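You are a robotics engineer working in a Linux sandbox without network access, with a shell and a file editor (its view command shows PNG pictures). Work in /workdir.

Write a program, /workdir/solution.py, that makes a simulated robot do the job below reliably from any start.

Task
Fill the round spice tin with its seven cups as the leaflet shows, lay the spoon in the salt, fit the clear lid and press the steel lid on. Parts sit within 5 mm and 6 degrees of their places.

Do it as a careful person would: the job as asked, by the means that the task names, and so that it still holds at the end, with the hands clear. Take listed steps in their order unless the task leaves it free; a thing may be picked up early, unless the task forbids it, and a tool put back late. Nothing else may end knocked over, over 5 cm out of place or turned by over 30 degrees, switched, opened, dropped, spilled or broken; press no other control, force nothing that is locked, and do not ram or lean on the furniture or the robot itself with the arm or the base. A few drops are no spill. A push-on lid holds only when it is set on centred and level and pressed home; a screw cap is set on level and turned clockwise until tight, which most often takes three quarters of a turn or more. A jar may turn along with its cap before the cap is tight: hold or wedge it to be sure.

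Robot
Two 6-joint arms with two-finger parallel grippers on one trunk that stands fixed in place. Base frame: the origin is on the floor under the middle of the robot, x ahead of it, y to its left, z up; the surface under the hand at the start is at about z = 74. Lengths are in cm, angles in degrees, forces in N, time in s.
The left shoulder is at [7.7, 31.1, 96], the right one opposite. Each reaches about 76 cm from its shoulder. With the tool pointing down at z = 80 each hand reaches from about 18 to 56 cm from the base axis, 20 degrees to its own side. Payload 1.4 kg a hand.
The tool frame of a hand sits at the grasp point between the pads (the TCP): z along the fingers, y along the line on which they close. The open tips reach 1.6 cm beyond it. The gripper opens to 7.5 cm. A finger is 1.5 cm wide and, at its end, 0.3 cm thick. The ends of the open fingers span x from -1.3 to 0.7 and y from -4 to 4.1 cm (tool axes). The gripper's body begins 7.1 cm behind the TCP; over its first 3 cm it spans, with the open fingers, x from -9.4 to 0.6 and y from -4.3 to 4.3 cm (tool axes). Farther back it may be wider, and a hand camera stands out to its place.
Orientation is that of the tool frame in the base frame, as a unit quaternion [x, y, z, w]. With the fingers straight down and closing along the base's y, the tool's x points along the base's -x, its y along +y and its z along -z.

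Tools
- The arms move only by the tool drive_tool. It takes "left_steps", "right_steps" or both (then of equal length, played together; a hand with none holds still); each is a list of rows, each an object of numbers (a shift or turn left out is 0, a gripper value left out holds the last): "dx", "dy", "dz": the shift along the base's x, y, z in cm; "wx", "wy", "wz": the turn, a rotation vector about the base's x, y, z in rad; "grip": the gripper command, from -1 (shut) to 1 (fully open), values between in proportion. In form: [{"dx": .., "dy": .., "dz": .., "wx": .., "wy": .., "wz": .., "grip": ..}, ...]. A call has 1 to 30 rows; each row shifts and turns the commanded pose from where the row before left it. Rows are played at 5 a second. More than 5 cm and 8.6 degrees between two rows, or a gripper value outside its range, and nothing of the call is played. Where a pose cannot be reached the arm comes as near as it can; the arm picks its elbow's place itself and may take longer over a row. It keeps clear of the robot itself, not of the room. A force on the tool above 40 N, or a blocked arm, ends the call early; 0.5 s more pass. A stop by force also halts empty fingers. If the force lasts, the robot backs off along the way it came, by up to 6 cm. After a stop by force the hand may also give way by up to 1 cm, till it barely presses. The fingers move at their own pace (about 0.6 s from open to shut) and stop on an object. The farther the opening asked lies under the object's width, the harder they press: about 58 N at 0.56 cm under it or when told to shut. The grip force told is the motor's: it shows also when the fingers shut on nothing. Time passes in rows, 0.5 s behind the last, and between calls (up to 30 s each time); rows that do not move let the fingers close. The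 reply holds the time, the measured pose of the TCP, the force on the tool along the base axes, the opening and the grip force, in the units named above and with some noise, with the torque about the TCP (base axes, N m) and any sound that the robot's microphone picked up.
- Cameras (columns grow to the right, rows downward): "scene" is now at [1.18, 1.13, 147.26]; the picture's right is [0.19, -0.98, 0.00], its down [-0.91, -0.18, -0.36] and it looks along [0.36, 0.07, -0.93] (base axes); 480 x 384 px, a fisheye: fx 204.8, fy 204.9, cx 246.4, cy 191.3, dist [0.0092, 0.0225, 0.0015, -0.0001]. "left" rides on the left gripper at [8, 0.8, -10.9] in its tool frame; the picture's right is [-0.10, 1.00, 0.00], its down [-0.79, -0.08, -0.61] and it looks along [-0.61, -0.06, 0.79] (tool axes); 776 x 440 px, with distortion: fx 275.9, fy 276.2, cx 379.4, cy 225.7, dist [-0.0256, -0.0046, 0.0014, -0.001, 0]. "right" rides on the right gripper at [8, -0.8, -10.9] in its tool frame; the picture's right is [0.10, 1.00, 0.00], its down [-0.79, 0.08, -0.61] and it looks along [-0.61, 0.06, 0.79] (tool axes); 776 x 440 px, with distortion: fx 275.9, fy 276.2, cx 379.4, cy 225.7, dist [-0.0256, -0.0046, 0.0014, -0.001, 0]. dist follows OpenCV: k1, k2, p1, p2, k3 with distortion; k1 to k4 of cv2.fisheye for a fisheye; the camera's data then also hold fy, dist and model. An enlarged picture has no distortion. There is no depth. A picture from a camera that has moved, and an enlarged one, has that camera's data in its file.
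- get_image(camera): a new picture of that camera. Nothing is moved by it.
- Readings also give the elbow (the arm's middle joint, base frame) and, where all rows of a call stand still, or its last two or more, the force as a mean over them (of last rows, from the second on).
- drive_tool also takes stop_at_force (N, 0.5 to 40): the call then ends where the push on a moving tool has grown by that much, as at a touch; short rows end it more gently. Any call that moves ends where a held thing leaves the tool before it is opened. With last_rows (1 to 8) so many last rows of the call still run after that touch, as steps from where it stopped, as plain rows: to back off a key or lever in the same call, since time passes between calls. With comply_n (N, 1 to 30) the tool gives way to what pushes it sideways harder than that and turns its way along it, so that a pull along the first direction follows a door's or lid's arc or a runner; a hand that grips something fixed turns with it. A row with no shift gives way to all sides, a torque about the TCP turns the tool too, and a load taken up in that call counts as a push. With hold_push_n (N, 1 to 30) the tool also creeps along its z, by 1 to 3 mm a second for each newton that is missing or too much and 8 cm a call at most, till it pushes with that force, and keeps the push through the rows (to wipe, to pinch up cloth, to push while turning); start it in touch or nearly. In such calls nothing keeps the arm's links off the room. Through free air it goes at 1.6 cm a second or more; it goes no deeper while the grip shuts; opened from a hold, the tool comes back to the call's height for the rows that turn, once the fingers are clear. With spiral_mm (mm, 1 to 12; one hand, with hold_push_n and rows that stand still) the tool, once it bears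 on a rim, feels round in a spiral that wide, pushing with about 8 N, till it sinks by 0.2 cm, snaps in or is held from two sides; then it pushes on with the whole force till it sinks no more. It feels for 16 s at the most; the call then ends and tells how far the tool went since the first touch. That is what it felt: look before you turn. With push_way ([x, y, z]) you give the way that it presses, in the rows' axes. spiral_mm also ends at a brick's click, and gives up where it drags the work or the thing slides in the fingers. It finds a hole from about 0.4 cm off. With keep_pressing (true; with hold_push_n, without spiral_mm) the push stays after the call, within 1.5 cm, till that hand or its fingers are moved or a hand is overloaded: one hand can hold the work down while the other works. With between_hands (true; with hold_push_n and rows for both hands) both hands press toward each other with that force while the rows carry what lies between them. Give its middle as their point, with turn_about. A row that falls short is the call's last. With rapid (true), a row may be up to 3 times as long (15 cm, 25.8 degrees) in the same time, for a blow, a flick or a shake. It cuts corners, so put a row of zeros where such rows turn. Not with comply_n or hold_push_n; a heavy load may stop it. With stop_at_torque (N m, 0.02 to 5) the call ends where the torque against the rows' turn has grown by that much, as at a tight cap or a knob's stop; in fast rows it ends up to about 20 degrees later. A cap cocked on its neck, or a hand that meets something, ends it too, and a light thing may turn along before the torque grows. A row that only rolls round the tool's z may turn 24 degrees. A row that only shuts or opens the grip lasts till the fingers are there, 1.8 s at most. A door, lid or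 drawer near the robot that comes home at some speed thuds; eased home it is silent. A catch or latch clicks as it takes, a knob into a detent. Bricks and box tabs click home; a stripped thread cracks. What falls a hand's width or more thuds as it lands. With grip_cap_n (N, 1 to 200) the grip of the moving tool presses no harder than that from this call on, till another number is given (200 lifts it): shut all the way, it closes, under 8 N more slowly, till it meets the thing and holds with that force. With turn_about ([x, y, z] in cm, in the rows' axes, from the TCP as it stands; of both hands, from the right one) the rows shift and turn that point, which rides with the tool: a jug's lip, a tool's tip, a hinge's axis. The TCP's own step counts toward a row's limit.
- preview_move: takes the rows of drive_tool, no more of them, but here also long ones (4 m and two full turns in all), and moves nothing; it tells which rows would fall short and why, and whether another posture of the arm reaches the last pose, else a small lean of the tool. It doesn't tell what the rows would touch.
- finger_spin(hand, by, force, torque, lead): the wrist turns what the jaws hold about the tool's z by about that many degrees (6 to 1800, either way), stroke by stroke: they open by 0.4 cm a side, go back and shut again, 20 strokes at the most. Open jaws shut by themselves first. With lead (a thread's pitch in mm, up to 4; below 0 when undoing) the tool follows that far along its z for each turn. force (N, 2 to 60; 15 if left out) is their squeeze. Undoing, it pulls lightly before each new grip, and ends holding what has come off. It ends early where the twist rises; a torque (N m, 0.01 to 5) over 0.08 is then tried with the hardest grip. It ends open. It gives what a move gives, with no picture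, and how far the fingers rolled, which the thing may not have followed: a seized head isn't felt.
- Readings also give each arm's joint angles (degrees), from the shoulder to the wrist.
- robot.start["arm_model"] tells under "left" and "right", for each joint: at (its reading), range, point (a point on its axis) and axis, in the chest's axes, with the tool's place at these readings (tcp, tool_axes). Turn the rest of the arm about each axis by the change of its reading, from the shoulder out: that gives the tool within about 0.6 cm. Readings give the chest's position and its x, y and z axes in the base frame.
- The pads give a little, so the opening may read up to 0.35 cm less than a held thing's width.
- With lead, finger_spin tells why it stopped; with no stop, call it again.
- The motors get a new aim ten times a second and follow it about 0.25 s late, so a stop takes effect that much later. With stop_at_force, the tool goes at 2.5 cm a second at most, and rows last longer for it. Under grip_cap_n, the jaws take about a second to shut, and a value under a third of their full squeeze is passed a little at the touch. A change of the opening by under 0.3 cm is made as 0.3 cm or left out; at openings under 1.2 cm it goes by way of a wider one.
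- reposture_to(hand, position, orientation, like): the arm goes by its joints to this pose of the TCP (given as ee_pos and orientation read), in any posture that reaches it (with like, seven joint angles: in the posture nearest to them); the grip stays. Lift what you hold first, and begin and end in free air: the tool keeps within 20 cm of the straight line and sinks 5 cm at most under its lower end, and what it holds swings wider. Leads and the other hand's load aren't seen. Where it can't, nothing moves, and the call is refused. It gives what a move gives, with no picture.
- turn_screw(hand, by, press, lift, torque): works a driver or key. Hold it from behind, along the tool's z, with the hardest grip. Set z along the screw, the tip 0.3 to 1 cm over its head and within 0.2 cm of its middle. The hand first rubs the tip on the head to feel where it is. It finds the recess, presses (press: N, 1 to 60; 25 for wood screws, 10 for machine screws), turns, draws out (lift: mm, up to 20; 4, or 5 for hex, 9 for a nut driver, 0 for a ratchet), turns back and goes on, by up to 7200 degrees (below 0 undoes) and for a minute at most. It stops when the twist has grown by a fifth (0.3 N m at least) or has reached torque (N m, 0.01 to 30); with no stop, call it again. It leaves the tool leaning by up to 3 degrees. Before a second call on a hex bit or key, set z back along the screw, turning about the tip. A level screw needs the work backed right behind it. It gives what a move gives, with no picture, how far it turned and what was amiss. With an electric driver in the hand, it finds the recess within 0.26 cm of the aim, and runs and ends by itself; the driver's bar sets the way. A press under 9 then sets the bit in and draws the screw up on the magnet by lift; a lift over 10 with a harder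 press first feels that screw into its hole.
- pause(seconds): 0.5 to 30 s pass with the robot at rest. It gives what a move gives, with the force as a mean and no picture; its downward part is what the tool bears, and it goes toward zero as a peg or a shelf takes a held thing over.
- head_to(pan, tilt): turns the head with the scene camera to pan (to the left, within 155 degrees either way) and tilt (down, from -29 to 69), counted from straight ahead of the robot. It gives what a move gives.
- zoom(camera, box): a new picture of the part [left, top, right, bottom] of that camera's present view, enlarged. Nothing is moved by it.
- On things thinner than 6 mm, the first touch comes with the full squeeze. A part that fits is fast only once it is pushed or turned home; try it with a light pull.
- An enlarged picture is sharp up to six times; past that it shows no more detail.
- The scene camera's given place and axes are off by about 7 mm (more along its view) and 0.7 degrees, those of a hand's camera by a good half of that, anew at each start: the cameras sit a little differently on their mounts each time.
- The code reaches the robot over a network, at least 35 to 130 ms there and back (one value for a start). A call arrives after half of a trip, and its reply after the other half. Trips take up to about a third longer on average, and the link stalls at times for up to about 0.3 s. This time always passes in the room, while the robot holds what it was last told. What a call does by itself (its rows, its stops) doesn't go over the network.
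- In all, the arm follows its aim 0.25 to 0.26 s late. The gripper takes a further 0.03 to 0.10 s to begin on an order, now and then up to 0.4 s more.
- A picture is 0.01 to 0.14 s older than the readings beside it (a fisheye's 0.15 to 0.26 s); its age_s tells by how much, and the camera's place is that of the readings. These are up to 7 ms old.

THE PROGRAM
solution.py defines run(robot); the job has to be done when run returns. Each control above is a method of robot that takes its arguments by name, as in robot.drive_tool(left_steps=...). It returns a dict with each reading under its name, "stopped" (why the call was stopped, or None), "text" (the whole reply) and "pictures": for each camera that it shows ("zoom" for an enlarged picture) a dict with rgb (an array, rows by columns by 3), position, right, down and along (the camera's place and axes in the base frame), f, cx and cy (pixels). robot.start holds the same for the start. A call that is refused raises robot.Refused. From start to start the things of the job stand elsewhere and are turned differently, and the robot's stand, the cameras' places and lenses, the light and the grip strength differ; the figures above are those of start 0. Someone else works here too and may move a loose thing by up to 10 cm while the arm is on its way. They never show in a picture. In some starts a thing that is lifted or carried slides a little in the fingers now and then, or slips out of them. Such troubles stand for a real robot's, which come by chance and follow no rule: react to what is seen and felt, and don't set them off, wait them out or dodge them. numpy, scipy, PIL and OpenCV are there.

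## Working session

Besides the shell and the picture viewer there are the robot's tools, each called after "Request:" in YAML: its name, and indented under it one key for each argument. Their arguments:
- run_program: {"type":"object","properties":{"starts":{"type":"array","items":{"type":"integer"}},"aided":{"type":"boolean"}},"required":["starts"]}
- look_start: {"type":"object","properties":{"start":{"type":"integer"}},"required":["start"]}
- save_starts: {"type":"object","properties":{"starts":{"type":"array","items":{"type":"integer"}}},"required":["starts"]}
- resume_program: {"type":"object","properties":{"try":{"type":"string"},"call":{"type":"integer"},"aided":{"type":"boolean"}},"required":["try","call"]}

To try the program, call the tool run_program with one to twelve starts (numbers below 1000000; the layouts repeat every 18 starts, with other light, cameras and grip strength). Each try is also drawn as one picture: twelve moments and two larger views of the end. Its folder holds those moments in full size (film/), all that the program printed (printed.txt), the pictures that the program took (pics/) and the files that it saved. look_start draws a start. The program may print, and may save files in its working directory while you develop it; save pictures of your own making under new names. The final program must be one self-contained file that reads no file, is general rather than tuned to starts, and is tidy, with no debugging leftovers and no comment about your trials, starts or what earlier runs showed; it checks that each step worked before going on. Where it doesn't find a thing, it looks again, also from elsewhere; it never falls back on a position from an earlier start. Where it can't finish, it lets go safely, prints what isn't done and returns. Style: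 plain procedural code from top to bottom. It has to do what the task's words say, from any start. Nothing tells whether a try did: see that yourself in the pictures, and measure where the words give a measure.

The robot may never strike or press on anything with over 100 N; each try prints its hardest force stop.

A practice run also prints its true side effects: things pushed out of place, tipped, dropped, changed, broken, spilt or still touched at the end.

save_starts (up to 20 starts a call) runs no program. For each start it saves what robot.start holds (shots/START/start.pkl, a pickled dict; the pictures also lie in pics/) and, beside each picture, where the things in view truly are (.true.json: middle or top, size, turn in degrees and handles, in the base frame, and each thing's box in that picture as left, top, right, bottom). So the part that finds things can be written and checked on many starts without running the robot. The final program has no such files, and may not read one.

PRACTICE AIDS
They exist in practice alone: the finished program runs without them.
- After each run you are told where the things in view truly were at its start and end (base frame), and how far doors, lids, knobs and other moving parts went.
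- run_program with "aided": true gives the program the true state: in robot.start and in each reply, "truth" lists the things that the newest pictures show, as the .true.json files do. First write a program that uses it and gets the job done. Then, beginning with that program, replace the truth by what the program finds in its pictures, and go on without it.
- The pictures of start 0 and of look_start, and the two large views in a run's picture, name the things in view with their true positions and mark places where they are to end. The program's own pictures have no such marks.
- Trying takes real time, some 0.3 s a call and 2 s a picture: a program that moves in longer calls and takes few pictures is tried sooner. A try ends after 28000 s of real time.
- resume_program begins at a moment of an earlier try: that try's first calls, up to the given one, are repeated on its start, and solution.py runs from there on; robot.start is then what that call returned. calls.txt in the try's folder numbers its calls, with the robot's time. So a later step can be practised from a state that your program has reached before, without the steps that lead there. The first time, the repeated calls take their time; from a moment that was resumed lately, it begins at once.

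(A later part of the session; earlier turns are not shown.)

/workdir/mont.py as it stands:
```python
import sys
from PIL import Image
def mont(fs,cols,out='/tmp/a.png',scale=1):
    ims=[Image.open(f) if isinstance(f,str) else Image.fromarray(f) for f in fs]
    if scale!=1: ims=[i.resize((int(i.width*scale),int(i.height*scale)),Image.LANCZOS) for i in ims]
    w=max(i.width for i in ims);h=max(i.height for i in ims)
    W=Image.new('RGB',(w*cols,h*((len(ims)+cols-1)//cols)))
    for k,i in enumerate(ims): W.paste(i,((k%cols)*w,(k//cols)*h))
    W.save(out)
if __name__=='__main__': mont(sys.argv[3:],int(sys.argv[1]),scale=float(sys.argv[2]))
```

```bash
cd /workdir && ls -la && ls src runs && cat src/10_base.py
```

```text
total 108
drwxr-xr-x  7 agent agent 4096 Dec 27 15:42 .
drwxr-xr-x 22 root  root  4096 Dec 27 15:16 ..
-rw-r--r--  1 agent agent 1299 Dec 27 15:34 c1.py
-rw-r--r--  1 agent agent 2545 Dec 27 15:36 c2.py
-rw-r--r--  1 agent agent 1764 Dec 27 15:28 e1.py
-rw-r--r--  1 agent agent 1055 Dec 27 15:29 e2.py
-rw-r--r--  1 agent agent 1273 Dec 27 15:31 e3.py
-rw-r--r--  1 agent agent 1892 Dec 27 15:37 e4.py
-rw-r--r--  1 agent agent 2657 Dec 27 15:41 f1.py
-rw-r--r--  1 agent agent  967 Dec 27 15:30 g1.py
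-rw-r--r--  1 agent agent  442 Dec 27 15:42 k2.py
-rw-r--r--  1 agent agent 2374 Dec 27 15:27 kin.py
-rw-r--r--  1 agent agent 3746 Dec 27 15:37 lib0.py
-rw-r--r--  1 agent agent  549 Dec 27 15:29 mont.py
drwxr-xr-x  2 agent agent 4096 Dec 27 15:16 pics
drwxr-xr-x 16 agent agent 4096 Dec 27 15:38 runs
drwxr-xr-x 20 agent agent 4096 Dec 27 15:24 shots
-rw-r--r--  1 agent agent 5638 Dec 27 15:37 solution.py
drwxr-xr-x  2 agent agent 4096 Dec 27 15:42 src
drwxr-xr-x  3 agent agent 4096 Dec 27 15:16 start0
-rw-r--r--  1 agent agent  878 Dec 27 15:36 t1.py
-rw-r--r--  1 agent agent  441 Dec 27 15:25 tab.py
-rw-r--r--  1 agent agent  336 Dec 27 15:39 v1.py
-rw-r--r--  1 agent agent 1273 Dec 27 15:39 v2.py
-rw-r--r--  1 agent agent 6028 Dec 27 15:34 vis.py
runs:
002_start1
003_start4
004_start4
005_start4
006_start15
006_start8
007_start0
008_start0
008_start12
008_start13
008_start2
008_start6
008_start7
008_start9

src:
10_base.py
"""Fill the round spice tin as its leaflet shows, lay the spoon in the salt and put both lids on.

The head camera finds the things. Every grip and every setting down is then steered by the hand's
own camera, which measures the round rims against the fingertips. Lengths are in cm.
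"""
import cv2
import numpy as np
from scipy.optimize import linear_sum_assignment
from scipy.spatial.transform import Rotation

UP = np.array([0.0, 0.0, 1.0])
HANDS = ("left", "right")
TABLE_Z = 74.0

# The parts.
CUP_R, CUP_H, CUP_RIM_R = 2.7, 4.0, 2.635
TIN_R, TIN_H, TIN_RIM_R, TIN_FLOOR = 8.9, 6.8, 8.8, 0.15
BOARD_HALF, BOARD_H = 14.0, 0.8

# The leaflet: the salt first, in the middle; then the ring, by bearing from straight ahead.
RING_R = 5.73
RING = {"fennel": 120, "chilli": 60, "turmeric": 0, "cumin": 300, "coriander": 240, "mustard": 180}
CUPS = ("salt",) + tuple(RING)
SPOON_BEARING = -90

# A finger, in tool axes: its straight edge, its end, and how it widens and thickens from there.
EDGE_X, END_Z, END_WIDTH, END_THICK, WIDENS, THICKENS = 0.7, 1.6, 1.1, 0.3, 0.9, 0.18
OPEN = 7.5


# ---------------------------------------------------------------- geometry

def unit(v):
    v = np.asarray(v, float)
    return v / np.maximum(np.linalg.norm(v, axis=-1, keepdims=True), 1e-12)


def size(v):
    return float(np.linalg.norm(v))


def turn(vector):
    return Rotation.from_rotvec(vector).as_matrix()


def turn_vector(rot):
    return Rotation.from_matrix(rot).as_rotvec()


def angle(a, b):
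    return float(np.degrees(np.arccos(np.clip(unit(a) @ unit(b), -1, 1))))


def swing(a, b):
    """The least turn that takes direction a to direction b."""
    return turn(unit(np.cross(a, b)) * np.radians(angle(a, b)))


def heading(degrees):
    return np.array([np.cos(np.radians(degrees)), np.sin(np.radians(degrees)), 0.0])


def bearing(v):
    return float(np.degrees(np.arctan2(v[1], v[0])))


def wrap(degrees):
    return (degrees + 180) % 360 - 180


def level(v):
    return np.asarray(v) * [1, 1, 0]


def basis(normal):
    u = unit(np.cross([0.0, 1.0, 0.0], normal))
    return u, np.cross(normal, u)


def circle(centre, normal, radius, count):
    a = np.arange(count)[:, None] * 2 * np.pi / count
    u, v = basis(normal)
    return centre[..., None, :] + radius * (np.cos(a) * u[..., None, :] + np.sin(a) * v[..., None, :])


def tool_turn(yaw, pitch):
    """The tool pointing down with its camera behind, then pitched ahead and turned to this heading."""
    ahead, c, s = heading(yaw), np.cos(np.radians(pitch)), np.sin(np.radians(pitch))
    return np.array([-c * ahead - s * UP, np.cross(UP, ahead), s * ahead - c * UP]).T


def climb(score, limits, first=3000, keep=24, rounds=14, wide=0.15):
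    """The best point within +-limits and its score, by a random search that narrows."""
    rng = np.random.default_rng(0)
    limits = np.array(limits, float)
    x = rng.uniform(-1, 1, (first, len(limits))) * limits
    x[0] = 0
    x = x[np.argsort(-score(x))[:keep]]
    for spread in np.geomspace(wide, wide / 20, rounds):
        y = x[:, None] + rng.normal(size=(len(x), 30, len(limits))) * limits * spread
        y[:, 0] = x
        s = score(y.reshape(-1, len(limits))).reshape(len(x), -1)
        x = y[np.arange(len(x)), s.argmax(1)]
    return x[s.max(1).argmax()], float(s.max())


# ---------------------------------------------------------------- the arms

def read_arm(model, chest):
    used = [0, 1, 3, 4, 5, 6]
    arm = {key: np.array(model[key], float)[used] for key in ("at", "range", "point", "axis")}
    arm.update(point=arm["point"] + chest, axis=unit(arm["axis"]), tcp=np.array(model["tcp"]) + chest,
               rot=Rotation.from_matrix(np.array(model["tool_axes"]).T).as_matrix())
    tcp, rot, points = forward(arm, [0, 0, 90, 0, 90, 0])
    wrist = np.array([points[4][0], points[4][1], points[5][2]])
    fore = points[3] - points[2]
    arm.update(shoulder=np.array([*points[0][:2], points[1][2]]), offset=points[1][0] - points[0][0],
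               upper=size(points[2] - points[1]), fore=size(fore), crank=np.arctan2(fore[2], fore[0]),
               link=wrist[0] - points[3][0], wrist=rot.T @ (wrist - tcp), sense=np.sign(arm["axis"][0][2]))
    return arm


def forward(arm, angles):
    rot, shift, points = np.eye(3), np.zeros(3), []
    for point, axis, at, q in zip(arm["point"], arm["axis"], arm["at"], angles):
        points.append(rot @ point + shift)
        step = turn(rot @ axis * np.radians(q - at))
        rot, shift = step @ rot, step @ (shift - points[-1]) + points[-1]
    return rot @ arm["tcp"] + shift, rot @ arm["rot"], points


def inverse(arm, pos, rot):
    """The joint angles for a pose, and the room left to the nearest limit (below 0: out of reach)."""
    wrist = pos + rot @ arm["wrist"] - arm["shoulder"]
    out = unit(level(wrist))
    side = np.array([-out[1], out[0], 0.0])
    z = rot[:, 2]
    dip = np.arctan2(-z[2], z @ out)
    x, h = wrist @ out - arm["offset"] - arm["link"] * np.cos(dip), wrist[2] + arm["link"] * np.sin(dip)
    a, b, span = arm["upper"], arm["fore"], np.hypot(x, h)
    bend = np.arccos(np.clip((span ** 2 - a * a - b * b) / (2 * a * b), -1, 1))
    lean = np.arctan2(x, h) - np.arctan2(b * np.sin(bend), a + b * np.cos(bend))
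    elbow = bend + arm["crank"]
    under = -np.sin(dip) * out - np.cos(dip) * UP
    roll = np.arctan2(-rot[:, 1] @ under, rot[:, 0] @ under)
    q = np.degrees([np.arctan2(out[1], out[0]), lean, elbow, dip - lean - elbow + np.pi / 2,
                    np.arcsin(np.clip(z @ side, -1, 1)), roll])
    q = q * [arm["sense"], 1, 1, 1, arm["sense"], -arm["sense"]] + [0, 0, 0, 0, 90, 0]
    room = min((q - arm["range"][:, 0]).min(), (arm["range"][:, 1] - q).min(), 6 * (a + b - span))
    return q, float(room)
```

```bash
cd /workdir && cat vis.py && cat f1.py && cat lib0.py
```

```text
import numpy as np, cv2
from scipy.spatial.transform import Rotation as Rot
from scipy.optimize import least_squares
UP=np.array([0.,0,1])
def unit(v): 
    v=np.asarray(v,float); return v/np.linalg.norm(v,axis=-1,keepdims=True)
def mkview(pic):
    A=Rot.from_matrix(np.array([pic['right'],pic['down'],pic['along']])).as_matrix()
    return dict(rgb=pic['rgb'],eye=np.array(pic['position'],float),axes=A,f=pic['f'],c=np.array([pic['cx'],pic['cy']]))
def project(view,pts):
    c=(np.asarray(pts)-view['eye'])@view['axes'].T
    return view['c']+view['f']*c[...,:2]/np.maximum(c[...,2:],1e-3)
def sample(im,px,border=cv2.BORDER_CONSTANT):
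    px=np.clip(px,-1e4,1e4).astype(np.float32)
    return cv2.remap(im,px[...,0],px[...,1],cv2.INTER_LINEAR,borderMode=border)
def basis(n):
    u=unit(np.cross([0.,1,0],n)); return u,np.cross(n,u)
def features(rgb):
    g=np.log(rgb.astype(np.float32)+14)
    return g@np.array([[.33,-1.,.6],[.34,0,-1.2],[.33,1.,.6]],np.float32)
def ridge(a,o,b):
    r=np.sqrt(np.maximum((o-a)*(o-b),0).sum(-1))
    return r/(r+0.15)
def patch(view,centre,normal,half,res):
    u,v=basis(normal); n=int(half/res); t=np.arange(-n,n+1)*res
    px=project(view,centre+t[None,:,None]*u+t[:,None,None]*v)
    h,w=view['rgb'].shape[:2]
    ok=(px>=0).all(-1)&(px[...,0]<=w-1)&(px[...,1]<=h-1)
    return sample(view['rgb'],px,cv2.BORDER_REPLICATE),ok
def line_maps(rgb,ok,widths=(3,5),n=12):
    F=cv2.GaussianBlur(features(rgb),(0,0),1.0); h,w=ok.shape
    grey=np.exp(-(np.hypot(F[...,1],F[...,2])/0.7)**2)*0.7+0.3
    def shift(I,d): return cv2.warpAffine(I,np.float32([[1,0,d[0]],[0,1,d[1]]]),(w,h),borderMode=cv2.BORDER_REPLICATE)
    out=[]
    for k in range(n):
        d=np.array([np.cos(np.pi*k/n),np.sin(np.pi*k/n)]); t=np.array([-d[1],d[0]])
        G=(F+shift(F,2*t)+shift(F,-2*t))/3
        out.append(np.max([ridge(shift(G,s*d),G,shift(G,-s*d)) for s in widths],0)*grey*ok)
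    return np.array(out,np.float32)
def circle(centre,normal,radius,n=72):
    a=np.arange(n)*2*np.pi/n; u,v=basis(normal)
    return centre[...,None,:]+radius*(np.cos(a)[:,None]*u[...,None,:]+np.sin(a)[:,None]*v[...,None,:])
def search_rim(view,centre,normal,radius,reach,depth,tilt,res=0.04):
    rng=np.random.default_rng(0)
    half=radius*(1+2*np.radians(tilt))+reach+0.6
    rgb,ok=patch(view,centre,normal,half,res)
    M=line_maps(rgb,ok); n=len(M); m=(len(ok)-1)//2
    u,v=basis(normal); eye=view['eye']; B=np.array([u,v]); dist=np.linalg.norm(centre-eye)
    def pose(x):
        c=centre+x[:,:2]@B
        return c+x[:,2:3]*unit(c-eye),unit(normal+x[:,3:]@B)
    def score(x,maps):
        d=circle(*pose(x),radius,60)-eye
        p=((eye-centre)+d*(((centre-eye)@normal)/(d@normal))[...,None])@B.T/res+m
        t=np.roll(p,-1,1)-np.roll(p,1,1)
        k=np.round(np.arctan2(t[...,0],-t[...,1])*n/np.pi).astype(int)%n
        p=np.clip(np.round(p).astype(int),0,2*m)
        return maps[k,p[...,1],p[...,0]].mean(1)-0.02*((x/lim)**2).sum(1)
    lim=np.array([reach,reach,depth,np.radians(tilt),np.radians(tilt)])+1e-6
    slack=max(radius*(np.radians(tilt)+depth/dist)*0.25,reach/14)
    def blur(k):
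        k=int(k/res)
        if k<1: return M
        return np.array([cv2.blur(cv2.dilate(I,np.ones((k+1|1,)*2,np.uint8)),(k+1|1,)*2) for I in M])
    x=rng.uniform(-1,1,(8000,5))*lim*[1,1,.7,.7,.7]
    s=score(x,blur(2*slack)); x=x[np.argsort(-s)[:60]]
    step=np.minimum(lim,[2*slack,2*slack,3*slack*dist/radius,3*slack/radius,3*slack/radius])
    for k in (1.2,0.7,0.4,0.2):
        maps=blur(max(k*slack,res))
        for _ in range(3):
            y=x[:,None]+rng.normal(size=(len(x),40,5))*step*k*0.5; y[:,0]=x
            s=score(y.reshape(-1,5),maps).reshape(len(x),-1)
            x=y[np.arange(len(x)),s.argmax(1)]
        x=x[np.argsort(-s.max(1))[:max(len(x)//2,8)]]
    c,nn=pose(x[:1])
    return c[0],nn[0]
def trace(view,centre,normal,radius,band,window,n=120):
    if 'F' not in view: view['F']=cv2.GaussianBlur(features(view['rgb']),(0,0),0.7)
    p=project(view,circle(centre,normal,radius,n))
    t=unit(np.roll(p,-1,0)-np.roll(p,1,0)); d=np.c_[t[:,1],-t[:,0]]
    w=np.abs(((project(view,circle(centre,normal,radius+band/2,n))-p)*d).sum(1))
    off=np.arange(-window,window+.01,0.25)
    def at(s): return sum(sample(view['F'],p[:,None]+k*t[:,None]+(off+s[:,None])[...,None]*d[:,None],cv2.BORDER_REPLICATE) for k in (-2,-1,0,1,2))/5
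    e=np.maximum(w-0.9,0); g=np.maximum(w+1.0,1.8)
    ia,ib,oa,ob=at(-e),at(e),at(-g),at(g)
    r=np.sqrt(np.maximum((ia-oa)*(ib-ob),0).sum(-1))+0.15*(np.linalg.norm(ia-oa,axis=-1)+np.linalg.norm(ib-ob,axis=-1))*0
    k=(r*np.exp(-0.5*(off/window)**2)).argmax(1); s=r[np.arange(n),k]
    h,wd=view['rgb'].shape[:2]
    ok=(p>4).all(1)&(p[:,0]<wd-5)&(p[:,1]<h-5)
    return p+off[k][:,None]*d,d,ok*s/(s+0.15),ok
def refine_rim(view,centre,normal,radius,band,depth,tilt,windows=(5,3,2)):
    u,v=basis(normal); B=np.array([u,v]); ray=unit(centre-view['eye'])
    def pose(x): return centre+x[:2]@B+x[2]*ray,unit(normal+x[3:]@B)
    x=np.zeros(5)
    for window in windows:
        q,d,w,ok=trace(view,*pose(x),radius,band,window)
        def miss(x): return ((project(view,circle(*pose(x),radius,len(q)))-q)*d).sum(1)
        for _ in range(3):
            e=miss(x); k=w/np.sqrt(1+(e/(0.25*window))**2)
            J=np.array([(miss(x+1e-4*a)-e)/1e-4 for a in np.eye(5)]).T
            P=np.array([.01,.01,1/depth,1/np.radians(tilt),1/np.radians(tilt)])
            x=x+np.linalg.lstsq(np.vstack([J*k[:,None],np.diag(P)]),-np.r_[e*k,P*x],rcond=None)[0]
    e=miss(x); good=(np.abs(e)<0.8)&(w>0.3)
    c,n=pose(x)
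    return dict(centre=c,normal=n,cover=good.mean(),seen=ok.mean(),rms=np.sqrt((e[good]**2).mean()) if good.any() else 9,q=q,d=d,w=w*good)
def draw(view,rims,gamma=0.7):
    im=(255*(view['rgb']/255.)**gamma).astype(np.uint8).copy()
    for r in rims:
        for p,w in zip(r['q'][::2],r['w'][::2]):
            if np.abs(p).max()<5000: cv2.circle(im,tuple(np.round(p).astype(int)),1,(0,255,0) if w>0 else (255,0,255),-1)
    return im
from lib0 import *
from vis import *
from mont import mont
from scipy.optimize import minimize
def climb(score,lim,first=3000,keep=24,rounds=14):
    rng=np.random.default_rng(0); lim=np.array(lim,float)
    x=rng.uniform(-1,1,(first,len(lim)))*lim; s=score(x); x=x[np.argsort(-s)[:keep]]
    for k in np.geomspace(0.15,0.01,rounds):
        y=x[:,None]+rng.normal(size=(len(x),30,len(lim)))*lim*k; y[:,0]=x
        s=score(y.reshape(-1,len(lim))).reshape(len(x),-1); x=y[np.arange(len(x)),s.argmax(1)]
    return x[s.max(1).argmax()],s.max()
def outline(gap,sh):
    t0,sl,w0,ws,zt=sh; L=[]
    for s in (-1,1):
        g=s*gap/2
        P=np.array([[0.7,g+s*(t0+1.6*sl),0],[0.7,g+s*t0,1.6+zt],[0.7,g,1.6+zt],[0.7-w0,g,1.6],[0.7-w0-ws*1.0,g,0.6]])
        for a,b,n in zip(P[:-1],P[1:],(10,6,6,6)):
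            for t in (np.arange(n)+.5)/n: L.append((a+(b-a)*t,(b-a)*s))
    return np.array([l[0] for l in L]),np.array([l[1] for l in L])
def prep(r,h,pic):
    v=mkview(pic); p,R=pose(r,h); v['F']=cv2.GaussianBlur(features(v['rgb']),(0,0),1.2); return v,p,R,r[h+'_finger_gap']
def fscore(items,x,sh,w=2.5):
    tot=0
    for v,p,R,gap in items:
        P,T=outline(gap,sh); W=p+(P[None]-x[:,None])@R.T
        u=project(v,W); t=unit(project(v,p+(P+0.01*T)@R.T)-project(v,p+P@R.T)); n=np.c_[t[:,1],-t[:,0]]
        a=sample(v['F'],u+w*n,cv2.BORDER_REPLICATE); b=sample(v['F'],u-w*n,cv2.BORDER_REPLICATE)
        d=np.linalg.norm(a-b,axis=-1); tot=tot+(d/(d+0.6)).mean(1)
    return tot/len(items)
if __name__=='__main__':
    sets=[]
    for s in (0,2,6,7,9,12,13):
        D=pickle.load(open(f'runs/008_start{s}/data.pkl','rb'))[1]
        for h in ('left','right'): sets.append([prep(r,h,f) for hh,n,r,z,f in D['hand'] if hh==h])
    sh=np.array([0.3,0.2,1.2,0.92,0])
    for it in range(3):
        X=[climb(lambda x:fscore(I,x,sh),[1,1,1]) for I in sets]
        print(sh,np.mean([x[1] for x in X]),'mean',np.mean([x[0] for x in X],0),'sd',np.std([x[0] for x in X],0))
        def f(s): return -sum(fscore(I,x[0][None],np.r_[s,0])[0] for I,x in zip(sets,X))
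        sh=np.r_[minimize(f,sh[:4],method='Nelder-Mead',options=dict(maxfev=150)).x,0]
    ims=[]
    for I,x in zip(sets,X):
        print(x[0],round(x[1],2),[climb(lambda x:fscore([i],x,sh),[1,1,1])[0]-x[0] for i in I])
        v,p,R,gap=I[0]; im=(255*(v['rgb']/255)**.6).astype('uint8')
        for u in project(v,p+(outline(gap,sh)[0]-x[0])@R.T): cv2.circle(im,tuple(np.round(u).astype(int)),1,(0,255,0),-1)
        ims.append(im[90:330])
    D=pickle.load(open(f'runs/008_start7/data.pkl','rb'))[1]
    mont(ims[:2]+[(255*(d[3]['rgb']/255)**.7).astype('uint8') for d in D['hand'][2:4]],2)
import numpy as np, pickle
from scipy.spatial.transform import Rotation as Rot
np.set_printoptions(precision=2,suppress=True,linewidth=200)
def rv(v): return Rot.from_rotvec(v).as_matrix()
def lg(R): return Rot.from_matrix(R).as_rotvec()
DOWN=np.diag([-1.,1,-1])
def tool(psi,theta): return rv([0,0,np.radians(psi)])@rv([0,-np.radians(theta),0])@DOWN
def pose(r,h): return np.array(r[h+'_ee_pos']),Rot.from_quat(r[h+'_orientation']).as_matrix()
def rows(d,w,step=3.,turn=7.,extra=0,**kw):
    n=max(1,int(np.ceil(np.linalg.norm(d)/step)),int(np.ceil(np.degrees(np.linalg.norm(w))/turn)))
    return [dict(dx=d[0]/n,dy=d[1]/n,dz=d[2]/n,wx=w[0]/n,wy=w[1]/n,wz=w[2]/n,**kw) for _ in range(n)]+[dict(dx=0.)]*extra
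def show(r,h,tag=''):
    p,R=pose(r,h)
    print(tag,'t',r['time'],p,'rot',np.degrees(lg(R@DOWN.T)),'F',r[h+'_ft_force'],'gap',r[h+'_finger_gap'],r[h+'_gripper_force'],'q',r[h+'_joint angles'],r['stopped'],[l for l in r['text'].split('\n') if 'reach' in l or 'sound' in l or 'heard' in l])
def box_at(pic,p,half):
    import cv2
    c=np.array([pic['right'],pic['down'],pic['along']])@(np.array(p)-pic['position'])
    K=np.array([[pic['f'],0,pic['cx']],[0,pic['fy'],pic['cy']],[0,0,1]])
    if pic['model']=='fisheye': u=cv2.fisheye.projectPoints(c.reshape(1,1,3),np.zeros(3),np.zeros(3),K,np.array(pic['dist']))[0].ravel()
    else: u=cv2.projectPoints(c.reshape(1,1,3),np.zeros(3),np.zeros(3),K,np.array(pic['dist']))[0].ravel()
    return [float(u[0]-half),float(u[1]-half),float(u[0]+half),float(u[1]+half)]
class Arm:
    def __init__(s,m,chest=(0,0,96)):
        idx=[0,1,3,4,5,6]
        s.at=np.array(m['at'])[idx]; s.rng=np.array(m['range'])[idx]
        s.pt=np.array(m['point'])[idx]+chest; ax=np.array(m['axis'])[idx]; s.ax=ax/np.linalg.norm(ax,axis=1)[:,None]
        s.tcp=np.array(m['tcp'])+chest; s.R=Rot.from_matrix(np.array(m['tool_axes']).T).as_matrix()
    def fk(s,q,jac=False):
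        R=np.eye(3); t=np.zeros(3); P=[];A=[]
        for i in range(6):
            p=R@s.pt[i]+t; a=R@s.ax[i]; P.append(p);A.append(a)
            Q=rv(a*np.radians(q[i]-s.at[i])); R=Q@R; t=Q@(t-p)+p
        x=R@s.tcp+t; Rt=R@s.R
        if jac:
            J=np.array([np.r_[np.cross(a,x-p),a] for p,a in zip(P,A)]).T
            return x,Rt,J,np.array(P)
        return x,Rt
    def ik(s,x,R,q0=None):
        q=np.array(s.at if q0 is None else q0,float)
        for it in range(60):
            xx,RR,J,_=s.fk(q,True)
            e=np.r_[x-xx,20*Rot.from_matrix(R@RR.T).as_rotvec()]
            if np.linalg.norm(e)<0.01: break
            J=J*np.array([1,1,1,20,20,20])[:,None]
            d=np.degrees(np.linalg.solve(J.T@J+1.0*np.eye(6),J.T@e))
            d*=min(1,20/np.abs(d).max())
            q=np.clip(q+d,s.rng[:,0],s.rng[:,1])
        return q,np.linalg.norm(e)
def move(robot,h,P,R,r,extra=2):
    p,Q=pose(r,h); rs=rows(P-p,lg(R@Q.T),extra=extra)
    for i in range(0,len(rs),30): r=robot.drive_tool(**{h+'_steps':rs[i:i+30]})
    return r
def jmove(robot,h,arm,P,R,r,extra=2):
    q0=np.array(r[h+'_joint angles'])[[0,1,3,4,5,6]]
    q1,e=arm.ik(P,R,q0)
    n=int(np.abs(q1-q0).max()/4)+2
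    p,Q=pose(r,h); p0=p; rs=[]
    for k in range(1,n+1):
        x,S=arm.fk(q0+(q1-q0)*k/n)
        x[2]=max(x[2],min(P[2],p0[2]))
        rs+=rows(x-p,lg(S@Q.T),step=4.5,turn=8); p,Q=x,S
    rs+=[dict(dx=0)]*extra
    for i in range(0,len(rs),30): r=robot.drive_tool(**{h+'_steps':rs[i:i+30]})
    return r
def zoom_at(robot,cam,pic,p,half):
    h,w=pic['rgb'].shape[:2]; b=box_at(pic,p,half)
    hx=half*(w/h if cam!='scene' else 1); cx=np.clip((b[0]+b[2])/2,hx,w-hx); cy=np.clip((b[1]+b[3])/2,half,h-half)
    return robot.zoom(camera=cam,box=[float(cx-hx),float(cy-half),float(cx+hx),float(cy+half)])['pictures']['zoom']
```

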